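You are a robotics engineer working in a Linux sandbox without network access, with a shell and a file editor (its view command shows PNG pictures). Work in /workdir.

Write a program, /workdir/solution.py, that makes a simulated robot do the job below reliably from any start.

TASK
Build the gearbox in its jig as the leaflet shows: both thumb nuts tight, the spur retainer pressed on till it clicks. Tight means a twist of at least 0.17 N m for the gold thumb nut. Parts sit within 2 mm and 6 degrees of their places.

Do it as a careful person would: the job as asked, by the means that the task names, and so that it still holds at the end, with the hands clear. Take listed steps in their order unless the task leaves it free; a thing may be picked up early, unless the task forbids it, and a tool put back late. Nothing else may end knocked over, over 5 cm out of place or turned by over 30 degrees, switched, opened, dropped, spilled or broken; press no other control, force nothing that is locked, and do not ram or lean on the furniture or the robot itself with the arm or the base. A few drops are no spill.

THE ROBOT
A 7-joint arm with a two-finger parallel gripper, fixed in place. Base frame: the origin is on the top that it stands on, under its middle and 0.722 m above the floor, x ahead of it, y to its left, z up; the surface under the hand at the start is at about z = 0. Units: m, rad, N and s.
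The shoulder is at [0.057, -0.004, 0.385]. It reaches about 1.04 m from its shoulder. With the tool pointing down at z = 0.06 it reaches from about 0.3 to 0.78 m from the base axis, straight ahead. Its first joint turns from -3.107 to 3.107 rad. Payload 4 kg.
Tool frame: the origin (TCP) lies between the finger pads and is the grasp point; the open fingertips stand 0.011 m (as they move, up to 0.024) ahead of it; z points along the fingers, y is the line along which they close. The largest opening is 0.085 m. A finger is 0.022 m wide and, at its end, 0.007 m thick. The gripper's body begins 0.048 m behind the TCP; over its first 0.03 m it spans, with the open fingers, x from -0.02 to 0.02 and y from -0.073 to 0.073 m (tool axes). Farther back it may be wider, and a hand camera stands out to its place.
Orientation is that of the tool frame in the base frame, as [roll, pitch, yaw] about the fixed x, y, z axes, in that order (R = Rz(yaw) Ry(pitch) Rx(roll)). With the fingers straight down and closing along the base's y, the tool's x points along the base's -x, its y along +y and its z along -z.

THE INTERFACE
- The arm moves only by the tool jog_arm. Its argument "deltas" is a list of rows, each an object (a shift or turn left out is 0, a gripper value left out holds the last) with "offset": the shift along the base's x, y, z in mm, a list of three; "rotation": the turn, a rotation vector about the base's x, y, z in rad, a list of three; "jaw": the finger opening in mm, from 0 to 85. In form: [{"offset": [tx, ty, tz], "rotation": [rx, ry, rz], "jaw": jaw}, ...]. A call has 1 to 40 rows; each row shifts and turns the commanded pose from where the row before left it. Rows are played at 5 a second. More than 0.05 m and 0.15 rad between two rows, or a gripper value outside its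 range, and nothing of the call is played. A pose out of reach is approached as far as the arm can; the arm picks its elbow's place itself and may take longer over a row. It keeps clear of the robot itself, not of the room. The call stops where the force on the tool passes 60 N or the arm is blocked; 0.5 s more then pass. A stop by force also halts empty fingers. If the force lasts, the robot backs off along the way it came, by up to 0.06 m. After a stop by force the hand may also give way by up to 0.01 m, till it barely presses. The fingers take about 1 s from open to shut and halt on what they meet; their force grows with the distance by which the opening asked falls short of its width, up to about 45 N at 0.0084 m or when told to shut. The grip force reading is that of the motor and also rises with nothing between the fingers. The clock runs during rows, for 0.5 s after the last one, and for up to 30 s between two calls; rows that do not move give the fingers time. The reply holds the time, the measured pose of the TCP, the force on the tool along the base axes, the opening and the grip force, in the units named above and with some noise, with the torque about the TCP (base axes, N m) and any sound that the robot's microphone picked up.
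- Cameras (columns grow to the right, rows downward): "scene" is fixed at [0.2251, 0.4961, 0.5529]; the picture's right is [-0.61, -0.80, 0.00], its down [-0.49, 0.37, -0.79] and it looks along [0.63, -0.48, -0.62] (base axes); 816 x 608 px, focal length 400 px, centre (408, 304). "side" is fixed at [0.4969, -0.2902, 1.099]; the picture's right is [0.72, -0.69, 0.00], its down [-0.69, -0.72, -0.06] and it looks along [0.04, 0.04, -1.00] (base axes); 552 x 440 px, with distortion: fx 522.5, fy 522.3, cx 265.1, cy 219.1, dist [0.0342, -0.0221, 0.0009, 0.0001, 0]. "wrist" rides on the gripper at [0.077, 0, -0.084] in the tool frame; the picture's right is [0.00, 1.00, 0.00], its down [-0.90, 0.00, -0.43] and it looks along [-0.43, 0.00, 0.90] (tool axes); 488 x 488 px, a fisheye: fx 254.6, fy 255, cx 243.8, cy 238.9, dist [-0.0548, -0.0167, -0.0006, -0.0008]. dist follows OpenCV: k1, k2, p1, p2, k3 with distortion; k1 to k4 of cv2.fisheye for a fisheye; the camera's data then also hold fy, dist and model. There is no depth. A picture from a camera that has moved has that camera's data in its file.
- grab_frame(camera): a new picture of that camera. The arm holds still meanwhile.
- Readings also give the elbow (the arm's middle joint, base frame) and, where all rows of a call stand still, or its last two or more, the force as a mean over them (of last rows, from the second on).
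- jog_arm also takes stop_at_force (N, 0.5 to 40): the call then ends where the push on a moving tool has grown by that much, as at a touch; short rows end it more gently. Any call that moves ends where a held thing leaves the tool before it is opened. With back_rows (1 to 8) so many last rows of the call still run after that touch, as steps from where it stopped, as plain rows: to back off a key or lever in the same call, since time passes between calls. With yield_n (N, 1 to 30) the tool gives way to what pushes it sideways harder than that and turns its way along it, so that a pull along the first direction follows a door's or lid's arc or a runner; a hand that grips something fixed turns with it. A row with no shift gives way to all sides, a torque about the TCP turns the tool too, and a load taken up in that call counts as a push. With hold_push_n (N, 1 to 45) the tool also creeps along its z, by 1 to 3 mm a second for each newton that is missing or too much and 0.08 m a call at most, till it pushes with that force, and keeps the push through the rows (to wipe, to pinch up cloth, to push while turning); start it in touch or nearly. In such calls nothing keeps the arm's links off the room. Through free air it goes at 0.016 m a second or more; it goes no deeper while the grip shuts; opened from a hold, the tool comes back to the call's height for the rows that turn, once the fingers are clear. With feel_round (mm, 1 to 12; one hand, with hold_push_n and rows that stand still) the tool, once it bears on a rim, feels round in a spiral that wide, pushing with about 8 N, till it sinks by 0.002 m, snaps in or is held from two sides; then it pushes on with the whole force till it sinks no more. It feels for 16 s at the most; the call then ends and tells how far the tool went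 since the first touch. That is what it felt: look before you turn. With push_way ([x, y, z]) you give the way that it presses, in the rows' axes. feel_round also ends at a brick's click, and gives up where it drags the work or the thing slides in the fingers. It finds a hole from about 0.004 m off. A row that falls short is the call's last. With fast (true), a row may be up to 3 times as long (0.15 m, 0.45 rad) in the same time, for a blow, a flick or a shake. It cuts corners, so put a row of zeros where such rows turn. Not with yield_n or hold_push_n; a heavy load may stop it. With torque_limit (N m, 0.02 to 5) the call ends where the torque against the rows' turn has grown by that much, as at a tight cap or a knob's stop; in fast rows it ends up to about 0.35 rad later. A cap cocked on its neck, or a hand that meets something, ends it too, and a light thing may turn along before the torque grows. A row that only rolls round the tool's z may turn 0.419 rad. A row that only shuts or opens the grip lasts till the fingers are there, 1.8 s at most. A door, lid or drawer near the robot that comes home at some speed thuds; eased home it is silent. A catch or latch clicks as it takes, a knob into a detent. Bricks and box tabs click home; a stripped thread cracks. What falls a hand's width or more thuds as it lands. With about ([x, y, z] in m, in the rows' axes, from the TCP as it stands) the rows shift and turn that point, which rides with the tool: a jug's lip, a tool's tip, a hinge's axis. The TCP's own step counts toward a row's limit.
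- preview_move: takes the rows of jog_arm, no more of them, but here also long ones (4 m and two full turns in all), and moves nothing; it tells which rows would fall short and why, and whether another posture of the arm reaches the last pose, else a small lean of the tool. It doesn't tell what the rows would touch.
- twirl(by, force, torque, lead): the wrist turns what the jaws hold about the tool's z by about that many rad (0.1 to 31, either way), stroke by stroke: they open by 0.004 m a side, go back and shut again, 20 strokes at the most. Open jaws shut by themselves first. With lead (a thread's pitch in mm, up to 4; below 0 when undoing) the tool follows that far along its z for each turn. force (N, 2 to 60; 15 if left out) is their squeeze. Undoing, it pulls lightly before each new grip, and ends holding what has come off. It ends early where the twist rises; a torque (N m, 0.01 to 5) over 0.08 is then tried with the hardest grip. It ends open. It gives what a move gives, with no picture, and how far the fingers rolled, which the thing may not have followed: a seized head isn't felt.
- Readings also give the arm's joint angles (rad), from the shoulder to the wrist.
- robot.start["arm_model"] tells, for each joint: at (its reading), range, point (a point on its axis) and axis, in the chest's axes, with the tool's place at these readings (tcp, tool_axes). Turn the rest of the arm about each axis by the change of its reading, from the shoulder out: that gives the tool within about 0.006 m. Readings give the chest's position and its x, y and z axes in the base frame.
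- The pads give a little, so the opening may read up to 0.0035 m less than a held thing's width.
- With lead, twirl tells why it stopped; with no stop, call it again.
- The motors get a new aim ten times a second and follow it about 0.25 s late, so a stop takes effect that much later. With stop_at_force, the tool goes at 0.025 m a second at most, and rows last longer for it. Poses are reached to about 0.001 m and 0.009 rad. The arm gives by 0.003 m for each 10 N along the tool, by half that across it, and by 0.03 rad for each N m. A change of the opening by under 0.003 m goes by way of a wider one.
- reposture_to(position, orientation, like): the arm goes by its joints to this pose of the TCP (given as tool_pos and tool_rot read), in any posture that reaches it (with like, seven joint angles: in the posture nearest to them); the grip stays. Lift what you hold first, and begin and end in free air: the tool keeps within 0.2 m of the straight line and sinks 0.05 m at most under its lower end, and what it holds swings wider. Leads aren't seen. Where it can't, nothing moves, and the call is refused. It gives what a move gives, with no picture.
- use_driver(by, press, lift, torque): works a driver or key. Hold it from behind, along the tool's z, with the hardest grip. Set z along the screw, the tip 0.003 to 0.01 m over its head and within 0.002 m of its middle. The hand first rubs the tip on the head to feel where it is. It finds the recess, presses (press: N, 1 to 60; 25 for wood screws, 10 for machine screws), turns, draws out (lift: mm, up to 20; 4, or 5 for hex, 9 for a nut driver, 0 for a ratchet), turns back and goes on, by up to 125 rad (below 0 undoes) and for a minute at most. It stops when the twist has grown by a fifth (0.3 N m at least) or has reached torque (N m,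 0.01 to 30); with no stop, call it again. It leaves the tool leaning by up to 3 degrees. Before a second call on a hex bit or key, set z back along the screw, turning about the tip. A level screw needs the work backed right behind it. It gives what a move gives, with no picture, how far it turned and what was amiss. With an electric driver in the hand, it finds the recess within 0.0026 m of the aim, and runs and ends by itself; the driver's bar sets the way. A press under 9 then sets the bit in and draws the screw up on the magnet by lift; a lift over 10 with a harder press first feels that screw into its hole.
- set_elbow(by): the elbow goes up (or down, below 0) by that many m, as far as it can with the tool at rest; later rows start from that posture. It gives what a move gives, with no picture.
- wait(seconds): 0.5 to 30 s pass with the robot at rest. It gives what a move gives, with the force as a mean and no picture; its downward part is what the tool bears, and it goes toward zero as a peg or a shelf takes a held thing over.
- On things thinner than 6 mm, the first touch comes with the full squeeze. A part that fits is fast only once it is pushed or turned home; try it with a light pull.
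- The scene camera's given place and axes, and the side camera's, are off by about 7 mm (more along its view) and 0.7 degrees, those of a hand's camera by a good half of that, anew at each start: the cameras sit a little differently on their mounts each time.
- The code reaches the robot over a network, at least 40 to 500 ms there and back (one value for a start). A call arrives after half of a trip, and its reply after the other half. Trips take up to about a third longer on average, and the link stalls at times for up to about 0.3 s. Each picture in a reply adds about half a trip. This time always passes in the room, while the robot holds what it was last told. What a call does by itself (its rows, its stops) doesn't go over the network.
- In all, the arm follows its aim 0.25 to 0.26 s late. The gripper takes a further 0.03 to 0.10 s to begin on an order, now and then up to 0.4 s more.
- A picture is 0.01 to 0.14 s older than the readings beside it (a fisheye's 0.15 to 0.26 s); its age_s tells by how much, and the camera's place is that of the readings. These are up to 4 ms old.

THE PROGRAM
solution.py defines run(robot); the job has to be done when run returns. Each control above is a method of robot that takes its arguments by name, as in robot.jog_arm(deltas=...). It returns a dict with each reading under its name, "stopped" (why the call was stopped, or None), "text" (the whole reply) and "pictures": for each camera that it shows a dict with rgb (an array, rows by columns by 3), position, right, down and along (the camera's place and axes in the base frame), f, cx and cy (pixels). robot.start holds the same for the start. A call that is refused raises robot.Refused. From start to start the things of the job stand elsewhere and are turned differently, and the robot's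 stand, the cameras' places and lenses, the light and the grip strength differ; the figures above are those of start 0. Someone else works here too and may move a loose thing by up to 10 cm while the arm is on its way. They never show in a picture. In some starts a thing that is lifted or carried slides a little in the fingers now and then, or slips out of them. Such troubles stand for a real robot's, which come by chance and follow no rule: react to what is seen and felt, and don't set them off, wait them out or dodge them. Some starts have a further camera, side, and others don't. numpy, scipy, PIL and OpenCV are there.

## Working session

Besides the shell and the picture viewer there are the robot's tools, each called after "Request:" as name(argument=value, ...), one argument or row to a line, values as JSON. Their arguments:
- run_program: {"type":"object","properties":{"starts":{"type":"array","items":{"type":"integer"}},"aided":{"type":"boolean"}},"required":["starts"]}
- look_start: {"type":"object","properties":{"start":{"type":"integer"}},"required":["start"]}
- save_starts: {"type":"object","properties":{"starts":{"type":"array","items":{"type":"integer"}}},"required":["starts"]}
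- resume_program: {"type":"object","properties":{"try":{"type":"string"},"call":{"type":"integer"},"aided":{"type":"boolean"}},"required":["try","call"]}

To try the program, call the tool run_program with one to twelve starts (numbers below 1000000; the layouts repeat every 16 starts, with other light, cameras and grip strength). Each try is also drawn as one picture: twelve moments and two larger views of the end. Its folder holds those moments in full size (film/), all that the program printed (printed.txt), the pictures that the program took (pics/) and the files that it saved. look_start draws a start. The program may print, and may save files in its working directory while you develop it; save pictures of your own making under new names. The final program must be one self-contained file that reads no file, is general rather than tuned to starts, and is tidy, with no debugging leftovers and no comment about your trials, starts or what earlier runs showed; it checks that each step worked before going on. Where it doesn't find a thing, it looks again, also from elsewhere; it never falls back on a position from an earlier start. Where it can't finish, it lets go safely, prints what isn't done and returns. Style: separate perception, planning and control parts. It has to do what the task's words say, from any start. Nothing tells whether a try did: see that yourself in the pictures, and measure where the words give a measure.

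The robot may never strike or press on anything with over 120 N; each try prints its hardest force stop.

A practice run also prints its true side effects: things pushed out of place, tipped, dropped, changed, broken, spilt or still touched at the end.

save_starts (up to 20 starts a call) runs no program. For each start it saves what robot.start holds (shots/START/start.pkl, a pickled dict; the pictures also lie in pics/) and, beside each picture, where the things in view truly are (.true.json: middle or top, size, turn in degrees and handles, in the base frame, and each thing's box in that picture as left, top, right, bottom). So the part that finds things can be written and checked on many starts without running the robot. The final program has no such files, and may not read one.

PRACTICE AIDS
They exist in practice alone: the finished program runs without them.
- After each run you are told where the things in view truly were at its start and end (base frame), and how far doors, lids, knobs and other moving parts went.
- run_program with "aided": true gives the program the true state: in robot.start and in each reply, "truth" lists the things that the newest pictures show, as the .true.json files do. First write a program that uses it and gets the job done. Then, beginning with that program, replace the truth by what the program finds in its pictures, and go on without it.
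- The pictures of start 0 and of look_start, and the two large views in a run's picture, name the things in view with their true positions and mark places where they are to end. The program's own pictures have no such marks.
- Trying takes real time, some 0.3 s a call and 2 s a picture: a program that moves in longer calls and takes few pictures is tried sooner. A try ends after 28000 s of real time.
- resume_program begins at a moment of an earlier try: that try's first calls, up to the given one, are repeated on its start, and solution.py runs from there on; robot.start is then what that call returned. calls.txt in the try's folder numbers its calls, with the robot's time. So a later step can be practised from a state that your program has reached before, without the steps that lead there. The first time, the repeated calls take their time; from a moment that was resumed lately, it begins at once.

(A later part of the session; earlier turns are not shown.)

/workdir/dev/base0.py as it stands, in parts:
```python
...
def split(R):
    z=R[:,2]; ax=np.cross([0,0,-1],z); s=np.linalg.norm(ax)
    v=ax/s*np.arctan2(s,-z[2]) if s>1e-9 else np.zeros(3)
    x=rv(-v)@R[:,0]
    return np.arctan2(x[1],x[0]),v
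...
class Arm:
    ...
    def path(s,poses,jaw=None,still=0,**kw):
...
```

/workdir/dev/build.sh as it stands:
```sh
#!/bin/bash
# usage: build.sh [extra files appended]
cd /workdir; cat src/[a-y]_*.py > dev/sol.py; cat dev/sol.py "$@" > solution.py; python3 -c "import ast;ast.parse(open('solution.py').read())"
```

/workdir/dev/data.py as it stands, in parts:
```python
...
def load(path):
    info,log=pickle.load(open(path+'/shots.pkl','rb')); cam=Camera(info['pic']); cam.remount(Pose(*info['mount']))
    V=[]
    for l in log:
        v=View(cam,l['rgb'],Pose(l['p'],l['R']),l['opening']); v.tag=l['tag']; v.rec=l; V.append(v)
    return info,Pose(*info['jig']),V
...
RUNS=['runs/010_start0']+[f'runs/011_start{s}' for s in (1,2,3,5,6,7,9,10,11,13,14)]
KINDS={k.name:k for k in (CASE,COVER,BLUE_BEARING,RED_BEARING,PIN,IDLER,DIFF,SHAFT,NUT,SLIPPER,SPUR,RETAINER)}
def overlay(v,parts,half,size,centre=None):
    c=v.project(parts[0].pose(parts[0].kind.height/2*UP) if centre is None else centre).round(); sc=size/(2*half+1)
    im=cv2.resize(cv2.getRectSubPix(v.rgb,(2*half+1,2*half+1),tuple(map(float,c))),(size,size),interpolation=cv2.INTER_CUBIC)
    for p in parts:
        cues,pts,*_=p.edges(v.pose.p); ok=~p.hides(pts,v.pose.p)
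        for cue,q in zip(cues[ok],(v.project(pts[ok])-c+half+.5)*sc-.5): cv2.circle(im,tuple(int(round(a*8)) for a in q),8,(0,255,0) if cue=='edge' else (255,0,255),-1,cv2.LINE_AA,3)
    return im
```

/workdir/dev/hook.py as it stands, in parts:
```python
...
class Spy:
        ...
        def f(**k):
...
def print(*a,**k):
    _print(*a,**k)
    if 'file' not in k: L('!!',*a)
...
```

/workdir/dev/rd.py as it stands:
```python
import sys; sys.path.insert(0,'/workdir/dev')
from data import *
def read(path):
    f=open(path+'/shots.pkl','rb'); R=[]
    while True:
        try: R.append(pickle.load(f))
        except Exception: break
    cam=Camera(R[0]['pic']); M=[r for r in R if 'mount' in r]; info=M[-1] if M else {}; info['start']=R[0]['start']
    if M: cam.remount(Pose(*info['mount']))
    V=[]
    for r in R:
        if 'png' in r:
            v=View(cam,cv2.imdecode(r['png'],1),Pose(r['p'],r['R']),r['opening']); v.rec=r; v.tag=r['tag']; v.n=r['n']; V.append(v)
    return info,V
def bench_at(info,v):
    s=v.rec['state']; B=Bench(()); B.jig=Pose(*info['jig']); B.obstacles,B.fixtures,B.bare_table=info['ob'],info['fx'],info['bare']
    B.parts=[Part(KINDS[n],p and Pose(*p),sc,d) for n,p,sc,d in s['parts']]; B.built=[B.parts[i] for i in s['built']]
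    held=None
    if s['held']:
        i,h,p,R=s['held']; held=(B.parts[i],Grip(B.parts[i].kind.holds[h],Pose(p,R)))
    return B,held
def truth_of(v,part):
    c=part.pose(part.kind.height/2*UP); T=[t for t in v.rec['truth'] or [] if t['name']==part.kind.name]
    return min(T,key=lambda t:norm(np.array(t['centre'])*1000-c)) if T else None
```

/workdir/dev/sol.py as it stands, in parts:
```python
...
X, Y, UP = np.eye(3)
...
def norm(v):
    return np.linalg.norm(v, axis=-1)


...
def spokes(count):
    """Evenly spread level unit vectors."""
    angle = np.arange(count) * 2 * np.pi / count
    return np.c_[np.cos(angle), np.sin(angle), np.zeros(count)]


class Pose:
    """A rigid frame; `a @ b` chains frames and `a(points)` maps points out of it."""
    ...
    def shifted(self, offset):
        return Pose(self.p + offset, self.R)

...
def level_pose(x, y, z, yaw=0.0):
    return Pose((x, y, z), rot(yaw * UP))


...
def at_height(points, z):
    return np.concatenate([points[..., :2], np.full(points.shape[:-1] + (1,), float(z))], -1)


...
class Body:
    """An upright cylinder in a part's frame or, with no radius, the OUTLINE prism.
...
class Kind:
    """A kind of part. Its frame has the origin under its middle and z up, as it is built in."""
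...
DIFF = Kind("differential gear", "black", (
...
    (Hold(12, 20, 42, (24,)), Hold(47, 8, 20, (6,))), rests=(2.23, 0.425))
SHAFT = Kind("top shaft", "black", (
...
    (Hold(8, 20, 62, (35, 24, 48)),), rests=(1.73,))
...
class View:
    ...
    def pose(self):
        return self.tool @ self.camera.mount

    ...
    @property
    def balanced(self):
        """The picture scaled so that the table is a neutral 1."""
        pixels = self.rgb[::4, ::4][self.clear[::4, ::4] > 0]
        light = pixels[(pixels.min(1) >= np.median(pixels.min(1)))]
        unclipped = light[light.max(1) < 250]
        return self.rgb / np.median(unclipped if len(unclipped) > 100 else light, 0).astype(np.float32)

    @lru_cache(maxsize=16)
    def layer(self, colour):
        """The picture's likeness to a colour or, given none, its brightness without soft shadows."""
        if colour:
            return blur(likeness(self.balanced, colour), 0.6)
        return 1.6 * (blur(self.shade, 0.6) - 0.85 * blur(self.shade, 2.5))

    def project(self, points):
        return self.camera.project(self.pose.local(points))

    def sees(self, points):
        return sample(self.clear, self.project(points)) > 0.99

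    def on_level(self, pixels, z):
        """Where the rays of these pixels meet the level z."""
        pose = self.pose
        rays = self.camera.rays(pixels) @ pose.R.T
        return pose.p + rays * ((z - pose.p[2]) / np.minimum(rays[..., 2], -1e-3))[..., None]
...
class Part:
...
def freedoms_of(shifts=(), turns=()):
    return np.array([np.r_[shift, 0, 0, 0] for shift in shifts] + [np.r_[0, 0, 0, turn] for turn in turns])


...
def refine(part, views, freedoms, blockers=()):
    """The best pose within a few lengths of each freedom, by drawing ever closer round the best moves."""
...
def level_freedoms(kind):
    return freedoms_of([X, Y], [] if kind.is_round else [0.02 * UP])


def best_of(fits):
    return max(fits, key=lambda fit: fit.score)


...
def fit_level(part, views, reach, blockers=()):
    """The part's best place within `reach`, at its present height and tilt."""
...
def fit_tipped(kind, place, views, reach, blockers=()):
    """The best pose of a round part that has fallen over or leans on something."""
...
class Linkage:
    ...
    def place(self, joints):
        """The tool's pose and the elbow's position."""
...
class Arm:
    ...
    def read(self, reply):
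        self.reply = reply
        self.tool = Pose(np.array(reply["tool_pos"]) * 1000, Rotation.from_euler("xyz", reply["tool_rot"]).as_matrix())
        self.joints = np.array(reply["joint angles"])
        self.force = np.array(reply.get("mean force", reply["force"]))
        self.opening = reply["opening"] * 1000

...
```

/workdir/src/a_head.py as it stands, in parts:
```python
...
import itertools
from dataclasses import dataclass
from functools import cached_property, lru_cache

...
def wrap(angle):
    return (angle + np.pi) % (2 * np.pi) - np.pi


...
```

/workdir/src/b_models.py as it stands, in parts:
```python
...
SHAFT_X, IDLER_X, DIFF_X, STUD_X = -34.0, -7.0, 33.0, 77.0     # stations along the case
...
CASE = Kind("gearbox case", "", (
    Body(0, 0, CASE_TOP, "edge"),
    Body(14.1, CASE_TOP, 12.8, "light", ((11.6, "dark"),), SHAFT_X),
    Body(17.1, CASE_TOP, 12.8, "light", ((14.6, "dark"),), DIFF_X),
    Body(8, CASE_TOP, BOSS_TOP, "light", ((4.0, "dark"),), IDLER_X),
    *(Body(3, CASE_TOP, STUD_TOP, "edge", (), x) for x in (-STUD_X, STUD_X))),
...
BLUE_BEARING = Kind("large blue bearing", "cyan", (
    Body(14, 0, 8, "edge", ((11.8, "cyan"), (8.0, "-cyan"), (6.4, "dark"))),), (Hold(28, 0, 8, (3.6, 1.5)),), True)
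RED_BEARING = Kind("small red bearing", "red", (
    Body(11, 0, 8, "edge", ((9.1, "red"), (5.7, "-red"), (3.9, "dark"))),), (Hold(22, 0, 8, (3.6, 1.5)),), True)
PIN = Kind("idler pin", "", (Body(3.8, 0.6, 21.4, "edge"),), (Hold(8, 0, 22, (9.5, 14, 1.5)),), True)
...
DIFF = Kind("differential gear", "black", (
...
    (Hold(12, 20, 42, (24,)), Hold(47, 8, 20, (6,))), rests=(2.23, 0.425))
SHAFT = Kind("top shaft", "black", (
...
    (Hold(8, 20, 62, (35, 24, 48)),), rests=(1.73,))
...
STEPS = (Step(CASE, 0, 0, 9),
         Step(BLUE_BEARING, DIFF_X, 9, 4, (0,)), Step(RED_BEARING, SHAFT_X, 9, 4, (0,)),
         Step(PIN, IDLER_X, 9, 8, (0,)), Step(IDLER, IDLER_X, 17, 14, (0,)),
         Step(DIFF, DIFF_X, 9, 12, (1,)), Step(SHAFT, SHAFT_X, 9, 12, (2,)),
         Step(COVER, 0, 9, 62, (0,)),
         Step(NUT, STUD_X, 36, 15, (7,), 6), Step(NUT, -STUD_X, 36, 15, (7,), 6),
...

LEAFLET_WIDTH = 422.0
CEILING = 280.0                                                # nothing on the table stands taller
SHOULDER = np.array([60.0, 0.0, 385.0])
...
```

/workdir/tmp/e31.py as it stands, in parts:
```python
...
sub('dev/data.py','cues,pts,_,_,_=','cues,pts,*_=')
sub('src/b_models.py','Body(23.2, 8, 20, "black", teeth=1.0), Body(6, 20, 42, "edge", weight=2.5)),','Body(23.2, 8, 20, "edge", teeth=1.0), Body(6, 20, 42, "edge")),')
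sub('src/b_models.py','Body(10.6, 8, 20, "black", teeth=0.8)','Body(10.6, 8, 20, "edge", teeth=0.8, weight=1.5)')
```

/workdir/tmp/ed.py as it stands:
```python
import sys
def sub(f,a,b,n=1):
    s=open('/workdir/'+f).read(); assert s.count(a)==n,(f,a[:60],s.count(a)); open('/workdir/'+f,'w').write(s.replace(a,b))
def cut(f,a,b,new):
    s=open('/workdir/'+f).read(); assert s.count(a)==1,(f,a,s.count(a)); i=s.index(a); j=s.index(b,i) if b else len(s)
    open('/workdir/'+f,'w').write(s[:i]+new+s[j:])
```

View /workdir/tmp/a.png

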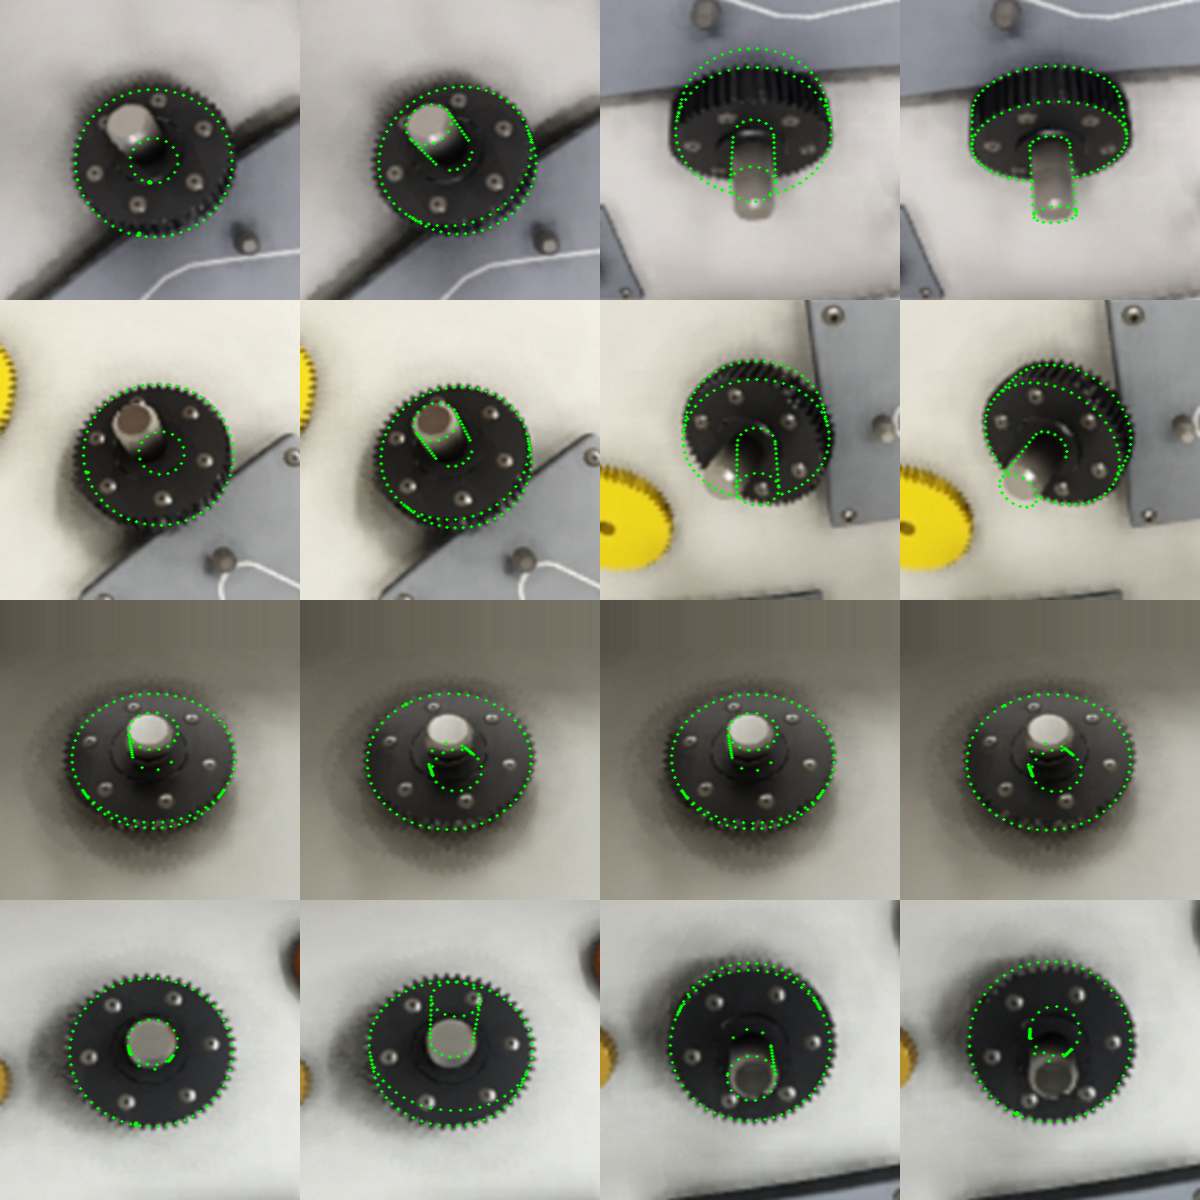

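```bash
cd /workdir && cat > tmp/t39.py <<'E'
import sys; sys.path.insert(0,'/workdir/dev')
from rd import *
import sol
def D(w,b=0,top=0,hub=0): return Kind('d','black',(Body(6,0,8,'edge'),Body(23.2,8,20,'edge',teeth=1),*[Body(23.2,8,20,'black',teeth=1,weight=b)]*bool(b),Body(6,20,41.2 if top else 42,'edge',weight=w),*[Body(5.2,42,42,'edge',weight=top)]*bool(top)),DIFF.holds,rests=DIFF.rests)
def S(wt,b=0): return Kind('d','black',(Body(4,0,8,'edge'),Body(10.6,8,20,'edge',teeth=.8,weight=wt),*[Body(10.6,8,20,'black',teeth=.8,weight=b)]*bool(b),Body(3.9,20,61.6,'edge')),DIFF.holds,rests=SHAFT.rests)
C=[];S1=[]
for run in RUNS:
    info,jig,V=load(run)
    for i,v in enumerate(V):
        if v.tag.startswith('near') and i+1<len(V) and V[i+1].tag.startswith('slant') and norm(v.pose.p-V[i+1].pose.p)>30:
            t=v.rec['thing']; k=KINDS[t['name']]
            if k not in (SHAFT,DIFF): continue
            T=[x for x in V[i+1].rec['truth'] if x['name']==k.name and norm(np.array(x['centre'])-t['centre'])<.005]
            if T: C.append((k,t,[v,V[i+1]]))
for s in (0,1,2,3,5,6,7,9,10,11,13,14):
    info,V=read(f'runs/014_start{s}')
    for l in open(f'runs/014_start{s}/log.txt'):
        for k in (DIFF,SHAFT):
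            if 'inspect' in l and k.name+' True' in l and float(l.split()[0])<700:
                n=int(l.split('#')[1].split()[0]); t=[t for t in V[n].rec['truth'] if t['name']==k.name][0]; C.append((k,t,V[n-1:n+1]))
    for v in V[20:]:
        for t in v.rec['truth'] or []:
            k=KINDS.get(t['name'])
            if k not in (DIFF,SHAFT) or t['tilt']>2: continue
            c=np.array(t['centre'])*1000; foot=c-k.height/2*UP
            if foot[2]<2 and norm(v.pose.p-c)<200+k.radius/2 and v.sees(k.cloud+foot).mean()>.85: S1.append((k,v,Pose(foot)))
VAR=[(DIFF,a,D(*a)) for a in ((2.5,),(2.5,.3),(2.5,.6),(1.5,.3,2),(1,.3,4))] if sys.argv[1]=='d' else [(SHAFT,a,S(*a)) for a in ((1.5,),(1,),(1,.3),(1,.6))]
for k0,name,k in VAR:
    out=[]
    for kk,t,vs in C:
        if kk is not k0: continue
        c=np.array(t['centre'])*1000
        if k0 is SHAFT and t['tilt']>50:
            c0=best_of(fit_tipped(k,at_height(c,0)+17*w,vs,8) for w in spokes(6)).middle
        else: c0=c
        up=fit_level(Part(k,level_pose(*c0[:2],0)),vs,10); tp=fit_tipped(k,at_height(c0,0),vs,14); b=tp if t['tilt'] else up
        out.append('%s%d%+d'%('T' if t['tilt'] else '',100*b.score,100*(2*b.score-up.score-tp.score))+('!' if norm(b.pose(k0.height/2*UP)-c)>1.6 else ''))
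    e=np.array([norm(fit_level(Part(k,pose),[v],6).pose.p-pose.p) for kk,v,pose in S1 if kk is k0])
    print(k0.name[:5],name,' '.join(out),'| single',len(e),'%.2f'%np.median(e),(e>1.5).sum(),(e>3).sum(),flush=True)
E
python3 tmp/t39.py d > tmp/o1.txt & python3 tmp/t39.py s; wait; cat tmp/o1.txt
```

```text
top s (1.5,) 67+18 67+24 67+22 67+25 59+21 64+10 63+16 T50+7 60+22 62+18 63+25 67+13 T53+9 T54+8! 62+19 | single 78 0.66 2 0
top s (1,) 66+24 66+25 67+25 66+27 59+18 63+11 59+17 T48+7 59+23 61+13 62+27 66+24 T51+9 T53+9! 61+21 | single 78 0.67 1 0
top s (1, 0.3) 62+21 64+23 63+22 63+25 57+21 58+10 59+20 T45+8 58+22 59+18 59+24 64+13 T48+10 T50+9! 58+19 | single 78 0.59 0 0
top s (1, 0.6) 59+18 63+23 61+21 62+25 56+12 55+9 58+19 T43+7! 57+22 58+17 57+21 62+13 T46+10 T49+10! 55+18 | single 78 0.58 1 1
diffe (2.5,) 67+12 66+12 68+16 T57+10 65+15 63+11 63+14 66+14 71+18 T55+4 64+14 67+13 66+13 62+9 T56+6 64+14 62+13 69+13 66+14 65+10 62+13 T56+5 53+5! 67+15 | single 40 0.84 6 0
diffe (2.5, 0.3) 62+12 62+13 65+11 T55+10 59+12 60+12 62+13 63+11 67+15 T53+5! 61+12 64+11 65+13 60+10 T54+9 63+11 59+11 66+11 64+13 60+8 59+12 T54+6 46+5! 66+15 | single 40 0.69 6 1
diffe (2.5, 0.6) 59+10 59+13 63+9 T54+12 56+10 58+12 61+11 62+9 65+14 T52+5! 60+12 62+10 63+13 59+9 T54+11 62+9 56+10 65+11 62+12 58+7 57+12 T52+6 42+6! 65+13 | single 40 0.68 6 1
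diffe (1.5, 0.3, 2) 61+12 61+13 63+11 T56+12 58+12 59+9 61+13 62+11 62+12 T53+5! 61+12 63+12 63+12 59+11 T55+10 63+11 57+10 66+11 62+13 60+9 58+11 T55+8 49+7 63+14 | single 40 0.69 2 1
diffe (1, 0.3, 4) 63+13 61+13 63+13 T55+12 57+11 59+8 59+10 62+12 62+13 T53+5! 60+12 63+14 63+13 58+9 T54+12 63+14 59+13 65+11 64+15 60+11 57+11 T57+9 51+10 63+14 | single 40 0.65 2 1
```

```bash
cd /workdir && cat > tmp/e32.py <<'E'
from ed import *
sub('src/b_models.py','''    Body(6, 0, 8, "edge"), Body(23.2, 8, 20, "edge", teeth=1.0), Body(6, 20, 42, "edge")),''','''    Body(6, 0, 8, "edge"), Body(23.2, 8, 20, "edge", teeth=1.0), Body(23.2, 8, 20, "black", teeth=1.0, weight=0.3),
    Body(6, 20, 41.2, "edge"), Body(5.2, 42, 42, "edge", weight=4.0)),''')
sub('src/b_models.py','''    Body(4, 0, 8, "edge"), Body(10.6, 8, 20, "edge", teeth=0.8, weight=1.5), Body(4, 20, 62, "edge")),''','''    Body(4, 0, 8, "edge"), Body(10.6, 8, 20, "edge", teeth=0.8), Body(10.6, 8, 20, "black", teeth=0.8, weight=0.3),
    Body(3.9, 20, 61.6, "edge")),''')
sub('src/a_head.py','import dataclass\n','import dataclass, replace\n')
sub('src/b_models.py','''
LEAFLET_WIDTH =''','''

@lru_cache
def assembly(count):
    """The gearbox after so many steps, as one part."""
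    return Kind("gearbox", "", tuple(replace(body, x=body.x + step.x, low=body.low + step.z, high=body.high + step.z)
                                     for step in STEPS[:count] for body in step.kind.bodies), CASE.holds[1:])


LEAFLET_WIDTH =''')
E
(cd tmp; python3 e32.py); dev/build.sh dev/hook.py
cat > tmp/t40.py <<'E'
import sys; sys.path.insert(0,'/workdir/dev')
from rd import *
import collections
R=collections.defaultdict(list)
for s in (0,1,2,3,5,6,7,9,10,11,13,14):
    info,V=read(f'runs/014_start{s}'); jig=Pose(*info['jig']); o=[]
    for v in V[20:]:
        n=len(v.rec['state']['built']); u=V[v.n-1]
        if not(v.tag.startswith('measure') and u.tag.startswith('seat')): continue
        T={}
        for t in v.rec['truth']: T.setdefault(t['name'],t)
        if 'gearbox case' not in T: continue
        t=T['gearbox case']; c=np.array(t['centre'])*1000
        if c[2]>39 or norm(c[:2]-jig.p[:2])>5: continue
        vs=[v] if n in (9,10) else [u,v]
        t0=time.time(); f=fit_level(Part(assembly(n),jig),vs,3); dt=time.time()-t0; f1=fit_level(Part(assembly(n),jig),[v],3)
        o.append('%d: %.1f/%.1f/%d'%(n,norm((f.pose.p-c)[:2]),np.degrees(wrap(f.pose.yaw-np.radians(t['yaw']))),100*f.score))
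        R['case2',n>7].append((f.pose.p-c)[:2]); R['case1',n>7].append((f1.pose.p-c)[:2])
        if 8<=n<=13 and 'top shaft' in T:
            for i,nm in ((6,'top shaft'),(5,'differential gear')):
              sc=np.array(T[nm]['centre'])*1000; st=STEPS[i]
              R[nm[:4]+' nominal',1].append((f.pose(st.x*X)-sc)[:2])
              P=[Part(q.kind,f.pose@level_pose(q.x,0,q.z)) for q in STEPS[:n]]
              R[nm[:4]+' own',1].append((refine(P[i],vs,.4*level_freedoms(SHAFT),P[:i]+P[i+1:]).pose.p-sc)[:2])
    print(s,' '.join(o),'%.1fs'%dt)
for k,e in R.items(): e=np.array(e); print(k,len(e),'rms/axis w/o rounding %.2f'%np.sqrt(max((e**2).mean()-1/12,0)),'max %.1f'%norm(e).max())
E
python3 tmp/t40.py
```

```text
0 1: 0.7/0.1/53 2: 0.4/0.3/54 3: 0.5/0.1/51 4: 0.7/-0.1/50 5: 0.3/0.3/46 6: 0.3/0.0/51 7: 0.6/0.1/46 8: 1.2/0.7/52 0.6s
1 1: 0.1/0.1/51 2: 0.4/-0.2/52 3: 0.3/-0.4/49 4: 0.9/-0.3/48 5: 0.9/-0.2/48 6: 1.3/-0.2/48 7: 1.3/0.0/48 8: 0.3/-0.3/48 9: 0.5/-0.3/44 11: 0.5/-0.4/48 12: 0.5/-0.4/50 13: 0.5/-0.4/49 14: 0.8/-0.4/49 1.0s
2 1: 0.5/0.3/51 2: 0.4/-0.5/52 3: 0.7/-0.6/52 4: 0.4/-0.7/50 5: 0.8/-0.6/45 6: 0.9/-0.3/50 7: 0.5/-0.8/44 8: 1.5/0.7/50 0.6s
3 1: 0.6/0.1/49 2: 0.6/0.3/52 3: 0.3/0.2/50 4: 0.7/0.5/48 5: 0.7/0.4/45 6: 0.3/-0.1/45 7: 1.2/0.1/45 8: 0.7/-0.4/49 9: 0.5/-0.4/43 10: 0.8/-0.2/47 11: 0.8/0.3/47 12: 0.5/-0.1/50 13: 1.0/-0.3/45 14: 1.2/-0.4/49 0.8s
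5 1: 0.7/0.2/49 2: 0.4/0.3/51 3: 0.2/0.3/51 4: 1.0/-0.4/49 5: 0.7/-0.3/44 6: 0.5/-0.4/49 7: 0.6/-0.1/42 8: 1.4/0.2/51 9: 1.1/-0.0/43 10: 0.8/-0.3/45 11: 0.5/-0.5/47 12: 0.7/-0.2/48 13: 1.4/-0.2/47 14: 0.9/-0.1/50 0.8s
6 1: 1.0/0.1/49 2: 0.7/0.0/52 3: 0.8/-0.2/52 4: 0.4/-0.0/43 5: 0.4/0.1/45 6: 0.8/0.7/49 7: 0.7/0.3/43 8: 0.5/-0.4/47 9: 0.6/-0.4/44 10: 0.8/0.1/52 11: 1.3/-0.2/44 12: 0.6/0.0/50 13: 0.9/0.2/48 14: 1.2/-0.0/47 0.8s
7 1: 0.3/-0.2/53 2: 0.7/0.0/49 3: 0.7/-0.4/49 4: 0.7/-0.5/45 5: 0.7/-0.5/47 6: 0.7/-0.4/48 7: 0.4/-0.1/46 0.6s
9 1: 0.6/0.3/55 2: 0.6/0.0/54 3: 0.3/-0.0/50 4: 0.4/0.7/50 5: 0.4/0.4/48 6: 0.6/0.3/46 7: 0.4/0.2/42 8: 1.1/0.3/47 9: 0.2/0.2/48 10: 0.8/0.2/48 11: 0.9/0.4/48 12: 1.0/0.4/51 13: 0.7/0.2/44 14: 0.9/0.2/47 0.8s
10 1: 0.4/-0.2/48 2: 0.3/-0.4/48 3: 0.4/-0.6/46 4: 0.3/-0.4/46 5: 0.1/-0.3/41 6: 0.2/0.4/36 7: 0.3/-0.2/34 0.3s
11 1: 0.4/-0.3/50 2: 0.2/-0.1/51 4: 0.4/-0.1/42 5: 0.7/-0.2/42 6: 0.5/-0.0/45 7: 0.4/0.1/42 8: 1.4/0.7/50 9: 0.2/0.2/49 10: 0.7/0.4/48 11: 0.7/0.2/48 12: 0.7/0.5/50 13: 0.9/0.4/49 14: 0.6/0.5/51 0.8s
13 1: 0.3/0.7/51 2: 0.3/0.4/54 3: 0.6/0.5/53 4: 0.6/-0.4/49 5: 0.6/-0.1/47 6: 0.4/-0.0/46 7: 0.1/0.3/42 8: 0.6/0.7/49 9: 1.0/0.3/47 10: 0.1/-0.1/49 11: 1.0/0.5/48 12: 0.7/0.7/50 13: 1.0/0.6/49 14: 1.0/0.6/48 0.8s
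14 1: 0.6/-0.0/51 2: 0.4/0.6/53 3: 0.2/0.7/51 4: 0.5/0.6/53 5: 0.6/0.7/43 6: 0.5/0.6/38 7: 3.8/0.9/35 0.2s
('case2', False) 83 rms/axis w/o rounding 0.42 max 3.8
('case1', False) 83 rms/axis w/o rounding 0.48 max 3.8
('case2', True) 50 rms/axis w/o rounding 0.53 max 1.5
('case1', True) 50 rms/axis w/o rounding 0.51 max 1.5
('top  nominal', 1) 43 rms/axis w/o rounding 0.63 max 2.1
('top  own', 1) 43 rms/axis w/o rounding 0.44 max 1.5
('diff nominal', 1) 43 rms/axis w/o rounding 0.68 max 2.5
('diff own', 1) 43 rms/axis w/o rounding 0.74 max 2.1
```

```bash
cd /workdir && cat > tmp/t41.py <<'E'
import sys; sys.path.insert(0,'/workdir/dev')
from rd import *
import collections
R=collections.defaultdict(list)
def asm(count,x,f):
    return Kind("gearbox", "", tuple(replace(body, x=body.x + step.x, low=body.low + step.z, high=body.high + step.z,weight=body.weight*(f if step.x==x and step.kind.is_round else 1))
                                     for step in STEPS[:count] for body in step.kind.bodies), CASE.holds[1:])
for s in (0,1,2,3,5,6,7,9,10,11,13,14):
    info,V=read(f'runs/014_start{s}'); jig=Pose(*info['jig']); o=[]
    for v in V[20:]:
        n=len(v.rec['state']['built']); u=V[v.n-1]
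        if not(v.tag.startswith('measure') and u.tag.startswith('seat')): continue
        host={4:PIN,5:BLUE_BEARING,6:RED_BEARING,10:DIFF,11:SHAFT,12:SHAFT,13:SHAFT,14:SHAFT}.get(n)
        if not host: continue
        x=STEPS[n].x
        T=[np.array(t['centre'])*1000 for t in v.rec['truth'] if t['name']==host.name and norm((np.array(t['centre'])*1000-jig(x*X))[:2])<4]
        if not T: continue
        vs=[u,v]; f=fit_level(Part(assembly(n),jig),vs,3)
        for k in (1,4,12,100):
            g=refine(Part(asm(n,x,k),f.pose),vs,.5*freedoms_of([X,Y]))
            R[n,k].append((g.pose(x*X)-T[0])[:2])
for k,e in sorted(R.items()): e=np.array(e); print(k,len(e),'%.2f'%np.sqrt(max((e**2).mean()-1/12,0)),'max %.1f'%norm(e).max(),end='\n' if k[1]==100 else ' | ')
E
python3 tmp/t41.py
```

```text
(4, 1) 10 0.37 max 0.9 | (4, 4) 10 0.37 max 0.9 | (4, 12) 10 0.36 max 0.9 | (4, 100) 10 0.38 max 1.0
(5, 1) 12 0.26 max 0.8 | (5, 4) 12 0.19 max 0.7 | (5, 12) 12 0.13 max 0.6 | (5, 100) 12 0.15 max 0.6
(6, 1) 12 0.20 max 0.9 | (6, 4) 12 0.00 max 0.8 | (6, 12) 12 0.00 max 0.6 | (6, 100) 12 0.00 max 0.6
(10, 1) 6 0.89 max 1.9 | (10, 4) 6 0.83 max 1.8 | (10, 12) 6 0.96 max 1.9 | (10, 100) 6 0.86 max 1.7
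(11, 1) 7 0.42 max 1.1 | (11, 4) 7 0.37 max 1.0 | (11, 12) 7 0.36 max 1.0 | (11, 100) 7 0.41 max 0.9
(12, 1) 7 0.59 max 1.5 | (12, 4) 7 0.40 max 1.2 | (12, 12) 7 0.32 max 1.0 | (12, 100) 7 0.26 max 1.0
(13, 1) 7 0.51 max 1.3 | (13, 4) 7 0.50 max 1.0 | (13, 12) 7 0.48 max 1.0 | (13, 100) 7 0.52 max 1.1
(14, 1) 7 0.56 max 1.4 | (14, 4) 7 0.42 max 1.1 | (14, 12) 7 0.46 max 1.1 | (14, 100) 7 0.52 max 1.1
```

```bash
cd /workdir && cat > tmp/t42.py <<'E'
import sys; sys.path.insert(0,'/workdir/dev')
from rd import *
import collections
R=collections.defaultdict(list); N=collections.defaultdict(list)
for s in (0,1,2,3,5,6,7,9,10,11,13,14):
    info,V=read(f'runs/014_start{s}'); jig=Pose(*info['jig']); o=[]
    for v in V[20:]:
        n=len(v.rec['state']['built']); u=V[v.n-1]
        if not(v.tag.startswith('measure') and u.tag.startswith('seat')) or n in (9,10): continue
        vs=[u,v]; f=fit_level(Part(assembly(n),jig),vs,3)
        for m,out in ((n-1,R),(n,N)):
            st=STEPS[m]; place=f.pose@level_pose(st.x,0,st.z); bl=[Part(assembly(m),f.pose)] if m else []
            fits=[refine(Part(st.kind,place.shifted(r*UP)),vs,.5*level_freedoms(st.kind),bl) for r in np.arange(0,min(st.entry,10)+1,2.)]
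            b=best_of(fits)
            T=[norm(np.array(t['centre'])*1000-place(st.kind.height/2*UP)) for t in v.rec['truth'] if t['name']==st.kind.name]
            out[m].append('%s%d+%d(%d)'%('' if min(T,default=9)<2 or out is N else 'BAD',100*fits[0].score,round(b.pose.p[2]-place.p[2]),100*(fits[0].score-best_of(fits[2:]).score)))
for m in sorted(R): print(m,STEPS[m].kind.name,' '.join(R[m])); print('      absent:',' '.join(N[m]))
print(14,N[14],8,N[8])
E
python3 tmp/t42.py
```

```text
0 gearbox case 53+0(18) 51+0(16) 51+0(19) 49+0(15) 49+0(19) 49+0(20) 53+0(23) 55+0(28) 48+0(15) 50+0(16) 51+0(20) 51+0(19)
      absent: 
1 large blue bearing 68+0(26) 67+0(26) 66+0(26) 65+0(26) 62+0(27) 64+0(26) 66+0(18) 64+0(12) 58+0(23) 66+0(28) 67+0(29) 66+0(27)
      absent: 12+0(0) 12+0(0) 11+0(1) 11+0(1) 12+0(0) 11+0(0) 9+4(0) 9+4(0) 10+0(0) 11+0(1) 11+0(0) 11+0(1)
2 small red bearing 70+0(4) 71+0(13) 67+0(10) 68+0(6) 67+0(8) 69+0(9) 68+0(27) 63+0(22) 64+0(28) 70+0(8) 71+0(11)
      absent: 13+4(-2) 10+4(-3) 5+4(-10) 12+4(-3) 7+4(-8) 7+4(-8) 10+4(-1) 8+4(-3) 10+4(0) 10+4(-4) 13+4(0) 12+4(-2)
3 idler pin 58+8(-1) 57+0(2) 57+0(5) 56+2(0) 61+0(9) 68+0(0) 60+2(2) 63+0(8) BAD60+8(0) 63+2(0) 58+0(3) BAD64+2(0)
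      absent: 60+0(4) 54+0(0) 55+0(0) 60+0(4) 55+0(0) 55+0(4) 55+0(1) 56+0(0) 53+0(5) 55+0(3) 53+0(4)
4 idler gear 39+6(-15) 43+6(-10) 34+6(-16) 42+2(0) 39+4(-11) 36+8(-20) 37+2(0) 45+0(10) BAD42+4(-13) 39+2(-3) 45+0(17) BAD8+10(0)
      absent: 10+10(0) -10+10(-22) 5+10(-10) 5+4(-2) 5+10(-3) 8+2(-5) 11+0(1) 5+4(-5) 7+10(-15) 11+0(0) 9+0(2) 7+10(-11)
5 differential gear 60+0(8) 58+0(2) 63+0(4) 51+2(0) 62+0(6) 64+0(5) 55+2(0) 51+0(4) BAD36+2(0) 53+0(3) 50+0(11) BAD49+0(5)
      absent: 29+6(0) 31+2(0) 29+2(0) 27+0(0) 31+0(3) 35+0(1) 30+0(1) 28+2(0) 26+2(0) 28+0(2) 30+0(2) 29+0(2)
6 top shaft 51+6(-2) 49+4(0) 48+2(0) 50+6(-1) 46+2(0) 49+0(1) 49+0(4) 45+0(3) 44+0(4) 47+0(1) 48+0(2) BAD43+10(-5)
      absent: 33+10(-6) 42+0(0) 42+6(-5) 32+0(0) 49+8(-8) 50+8(-5) 43+2(0) 33+8(-5) 29+8(-5) 51+8(-10) 31+8(-8) 44+6(-4)
7 gearbox cover 49+0(15) 43+0(12) 46+0(17) 45+0(12) 49+0(16) 45+0(14) 42+0(11) 46+0(14) 47+0(15)
      absent: 13+10(-2) 12+2(0) 11+4(-2) 12+0(0) 11+2(0) 12+2(0) 11+4(0) 14+0(0) 14+0(0) 12+4(0) 17+0(2) 12+10(-1)
10 large blue bearing 64+0(17) 67+0(16) 62+0(16) 62+0(6) 65+0(17) 63+0(23) 66+0(19)
      absent: 
11 small red bearing 62+0(18) 60+0(18) 55+0(18) 66+0(20) 60+0(14) 60+0(11) 59+0(19)
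      absent: 16+0(0) 17+0(3) 17+2(0) 15+0(0) 17+0(2) 14+2(0) 14+4(0)
12 slipper plate 45+0(12) 33+2(1) 40+0(6) 43+0(9) 38+0(14) 47+0(10) 40+0(13)
      absent: 0+6(-1) 3+2(0) 2+2(0) 0+10(-1) 2+4(-1) 3+0(1) 2+2(-1)
13 yellow spur gear 58+2(-6) 60+4(-9) 61+2(-5) 58+2(10) 56+0(5) 53+4(-14) 56+2(1)
      absent: 0+6(0) 1+4(0) 1+10(0) 0+8(-2) 2+0(1) 0+4(0) 0+10(-2)
14 ['0+0(0)', '0+0(0)', '0+0(0)', '0+0(0)', '0+0(0)', '0+0(0)', '0+0(0)'] 8 ['3+8(-6)', '3+10(-4)', '4+6(-4)', '4+6(-3)', '4+6(-2)', '2+10(-8)', '4+4(-5)', '3+10(-2)', '5+6(-4)']
```

```bash
cd /workdir && for s in 10 14 13; do sed -n '/===== 3 idler pin/,/===== 4/p' runs/014_start$s/log.txt | cut -c1-200; done; sed -n '/===== 7/,$p' runs/014_start7/log.txt | cut -c1-200 | head -30
```

```text
 449.3 ===== 3 idler pin call 245 cpu 69
 455.9   refit #59 measure_hosts True gearbox case s0.29 at [391.1 -25.   37.5] tilt 0 ERR [ 0.1  0.  -0.5] ttilt 0 dyaw -0.3
 455.9  plan direct True w 8 lean 0 tip 9.5 q [ 0.1  0.9  0.   1.9 -0.   0.4 -1. ]
 462.2   refit #60 confirm True idler pin s0.46 at [505.3  62.5  11. ] tilt 0 ERR [ 3.3 -4.5  0. ] ttilt 0
 468.5   grasp True 8 7.8 28.9 F [-0.1 -0.  -0.2]
 468.5   SLID jog_arm t 469.8 [-6.  -0.4 -0.3] tilt 0 open 7.8
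 474.1   held #61 d [ 3.5 -0.   0. ] s0.32  [ 5.5 -7.9  0.3] ttilt 0 | prior  [ 3.4 -5.   0.3] ttilt 0
 480.7   creep True [-0.7 -0.7  0.5] F [0.  0.  0.1]
 482.1   touch [-0.5 -0.7 11.3] F [0.5 0.2 0.8]
 482.1   >> jog_arm the tool went since the first touch: [-0.0025, 0.0023, -0.0085] / stopped in row 10: it sank and bears again, or is held from two sides F [0.0, -0.2, 0.2]
 486.6   press 12 {'feel_round': 3} [391.1 -15.7  54.5] F [-0.5 -0.2  7.5] open 7.8
 488.7   touch [0.7 0.1 2.7] F [-0.2  0.   0.1]
 492.3   refit #62 seat True idler pin s0.59 at [395.3 -20.4  32. ] tilt 0 ERR [ 7.3 -9.4  0. ] ttilt 0
 492.3 ===== 4 idler gear call 276 cpu 71
 298.9 ===== 3 idler pin call 190 cpu 65
 302.5   refit #38 measure_hosts True gearbox case s0.28 at [ 590.9 -174.4   37.5] tilt 0 ERR [-0.1  0.6 -0.5] ttilt 0 dyaw 0.2
 302.5  plan direct True w 8 lean 0 tip 9.5 q [-0.6  1.   0.   1.7 -0.   0.5  0.9]
 306.8   refit #39 confirm True idler pin s0.45 at [ 458.2 -296.4   11. ] tilt 0 ERR [5.2 1.6 0. ] ttilt 0
 316.2   grasp True 8 8.3 25.8 F [-0.1 -0.  -0. ]
 316.2   SLID jog_arm t 317.5 [-5.  -0.4  0.4] tilt 0 open 8.3
 320.4   held #40 d [ 2.5  0.  -0. ] s0.31  [ 7.3  1.8 -0.3] ttilt 0 | prior  [ 4.9  1.3 -0.3] ttilt 0
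 328.4   touch [-0.7  0.3 11.1] F [ 0.4 -0.1  0.8]
 328.4   >> jog_arm the tool went since the first touch: [-0.0043, -0.002, -0.0084] / stopped in row 10: it sank and bears again, or is held from two sides F [-0.2, -0.5, 1.4]
 334.5   press 12 {'feel_round': 3} [ 578.7 -171.9   53.9] F [-0.9  0.4  7.4] open 8.3
 336.4   touch [ 0.2 -0.7  2.9] F [0.2 1.3 2.9]
 340.0   refit #41 seat True idler pin s0.58 at [ 586.  -170.8   32. ] tilt 0 ERR [12.   2.2  0. ] ttilt 0
 340.0 ===== 4 idler gear call 222 cpu 67
 276.2 ===== 3 idler pin call 161 cpu 62
 280.7   refit #35 measure_hosts True gearbox case s0.33 at [294.8 259.5  37.5] tilt 0 ERR [-0.2 -0.5 -0.5] ttilt 0 dyaw 0.5
 280.7  plan direct True w 8 lean 0 tip 9.5 q [ 0.4  0.9  0.   2.4 -0.  -0.2 -1. ]
 289.6   refit #36 confirm True idler pin s0.45 at [309.5  99.1  11. ] tilt 0 ERR [ 4.5 -2.9  0. ] ttilt 0
 298.7   creep True [ 0.9  0.3 -0.7] F [-0.4 -0.5  0.1]
 300.2   grasp True 8 7.7 28.7 F [-0.   0.   0.1]
 300.2   SLID jog_arm t 301.7 [-5.4  0.3  0.3] tilt 0 open 7.7
 306.9   held #37 d [0. 0. 0.] s0.08  [ 3.7 -4.1  0.5] ttilt 0 | prior  [ 3.7 -4.1  0.5] ttilt 0
 315.9   touch [-0.8 -0.3 10.8] F [0.8 0.2 0. ]
 315.9   >> jog_arm the tool went since the first touch: [-0.0007, -0.0033, -0.0002] F [2.0, 1.1, 6.3]
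 333.2   press 12 {'feel_round': 3} [294.2 262.5  61.8] F [-0.   0.   7.8] open 7.6
 335.4   touch [ 0.2  0.3 10.5] F [0.1 0.1 0.7]
 337.1 !! idler pin: it did not go into its place
 341.0   held #38 d [0. 0. 0.] s0.09  [ 4.  -3.9 -0.4] ttilt 1 | prior  [ 4.  -3.9 -0.4] ttilt 1
 346.1   touch [-0.   0.4  7.6] F [0.3 0.3 0.3]
 354.7  inspect #40 idler pin True guess [163.  367.6  11. ] 0.00 | idler pin s0.45 at [158.7 371.5  11. ] tilt 0 ERR [-0.3  0.5  0. ] ttilt 0
 358.0   refit #41 measure_hosts True gearbox case s0.32 at [295.7 258.9  37.5] tilt 0 ERR [-0.3 -0.1 -0.5] ttilt 0 dyaw -0.8
 358.0  plan direct True w 8 lean 0 tip 9.5 q [ 1.3  0.9  0.   2.1 -0.   0.2 -2.1]
 363.1   refit #42 confirm True idler pin s0.43 at [163.2 367.4  11. ] tilt 0 ERR [ 4.2 -3.6  0. ] ttilt 0
 373.1   grasp True 8 7.8 28.8 F [ 0.   0.1 -0. ]
 373.1   SLID jog_arm t 374.6 [-5.9 -0.1  0.3] tilt 0 open 7.8
 378.3   held #43 d [2.2 0.  0. ] s0.20  [ 5.8 -4.9  0.3] ttilt 0 | prior  [ 4.2 -3.4  0.3] ttilt 0
 387.1   touch [ 0.4  0.6 11.1] F [-0.5  0.   0.6]
 387.1   >> jog_arm the tool went since the first touch: [0.0021, -0.0043, -0.008] / stopped in row 10: it sank and bears again, or is held from two sides F [1.0, 0.2, 0.4]
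 393.6   press 12 {'feel_round': 3} [297.9 262.3  54.2] F [ 0.2 -0.3  7.4] open 7.8
 396.1   touch [0.2 0.2 2.8] F [-0.3 -0.6  0.5]
 400.0   refit #44 seat True idler pin s0.71 at [299.7 260.6  32. ] tilt 0 ERR [ 5.7 -5.4  0. ] ttilt 0
 400.0 ===== 4 idler gear call 237 cpu 66
 409.6 ===== 7 gearbox cover call 279 cpu 60
 413.6   refit #51 measure_hosts True gearbox case s0.35 at [440.2 298.6  37.5] tilt 0 ERR [-1.8  2.6 -0.5] ttilt 0 dyaw -2.7
 413.6  plan direct True w 59 lean 0 tip 15.0 q [ 1.1  1.   0.   1.6 -0.   0.5 -1.1]
 427.2   refit #52 confirm True gearbox cover s0.60 at [248.6 465.6  15.5] tilt 0 ERR [ 0.6 -0.4 -0.5] ttilt 0 dyaw -0.3
 436.4   grasp True 59 59.0 32.9 F [-0.1  0.3  0.2]
 441.9   held #53 d [-0. -0. -0.] s0.37  [ 0.3  0.3 -0.3] ttilt 0 dyaw -1.1 | prior  [ 0.3  0.3 -0.3] ttilt 0 dyaw -0.5
 448.6   SLID jog_arm t 453.0 [-0.6  0.6 -2.8] tilt 5 open 59.0
 453.0   touch [ 1.4 -0.  35.8] F [ 3.4  0.1 -1.4]
 453.0   >> jog_arm the tool went since the first touch: [0.0017, 0.0003, -0.0004] / stopped in row 10: it sank and bears again, or is held from two sides F [-0.6, 0.2, 1.0]
 461.3   press 12 {'feel_round': 3} [475.3 298.3  86.4] F [ 0.8 -1.5  6.5] open 59.0
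 463.6   touch [ 0.5  0.1 34.9] F [-1.5 -0.4  0.2]
 463.6   SLID jog_arm t 466.4 [ 0.9 -0.8  7.4] tilt 7 open 59.0
 466.4 !! gearbox cover: it did not go into its place
 469.1   SLID reposture_to t 470.1 [ 1.3 -0.1  3.8] tilt 15 open 59.0
 471.2   held #54 d [-1.3  0.   0. ] s0.18  [-3.6 -0.5  8.6] ttilt 15 dyaw -0.1 | prior  [-2.4 -0.3  8.6] ttilt 15 dyaw -0.4
 471.2   SLID jog_arm t 472.6 [-0.5  0.6 -1.9] tilt 12 open 59.0
 472.6   touch [ 0.1 -0.1 42.1] F [ 1.  -0.8 -1.1]
 485.7  inspect #56 gearbox cover False guess [428.9  55.1  13.5] 0.00 | gearbox cover s0.09 at [438.6  57.5  15.5] tilt 0 ERR [ 2.6 27.5 -8.5] ttilt 90 dyaw -10.6
 509.6  inspect #60 gearbox cover False guess [ 183.2 -201.    13.5] 0.14 | gearbox cover s0.04 at [ 173.1 -205.7   15.5] tilt 0 ERR [-262.9 -235.7   -8.5] ttilt 90 dyaw -107.0
 531.4  inspect #62 gearbox cover False guess [249.1 465.3  13.5] 0.47 | gearbox cover s0.01 at [248.1 475.2  15.5] tilt 0 ERR [-187.9  445.2   -8.5] ttilt 90 dyaw -12.1
 658.5 !! Stopped because the gearbox cover was not found. Not built in: gearbox cover, gold thumb nut, gold thumb nut, large blue bearing, small red bearing, slipper plate, yellow spur gear, spur ret
 664.9 end cpu 85
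```

```bash
cd /workdir && cat > tmp/t43.py <<'E'
import sys; sys.path.insert(0,'/workdir/dev')
from rd import *
rows=[]
for s in (0,2,5,9,13):
    info,V=read(f'runs/014_start{s}'); jig=Pose(*info['jig']); ims=[]
    for v in V[20:]:
        n=len(v.rec['state']['built']); u=V[v.n-1]
        if v.tag.startswith('measure') and u.tag.startswith('seat') and n in (3,4,5):
            ims+=[overlay(w,[],48,250,jig([IDLER_X,0,24])) for w in (u,v)]
    rows.append(np.hstack(ims[:6]))
cv2.imwrite('tmp/a.png',cv2.cvtColor(np.vstack(rows),cv2.COLOR_RGB2BGR))
E
python3 tmp/t43.py
```

```text
(no output)
```

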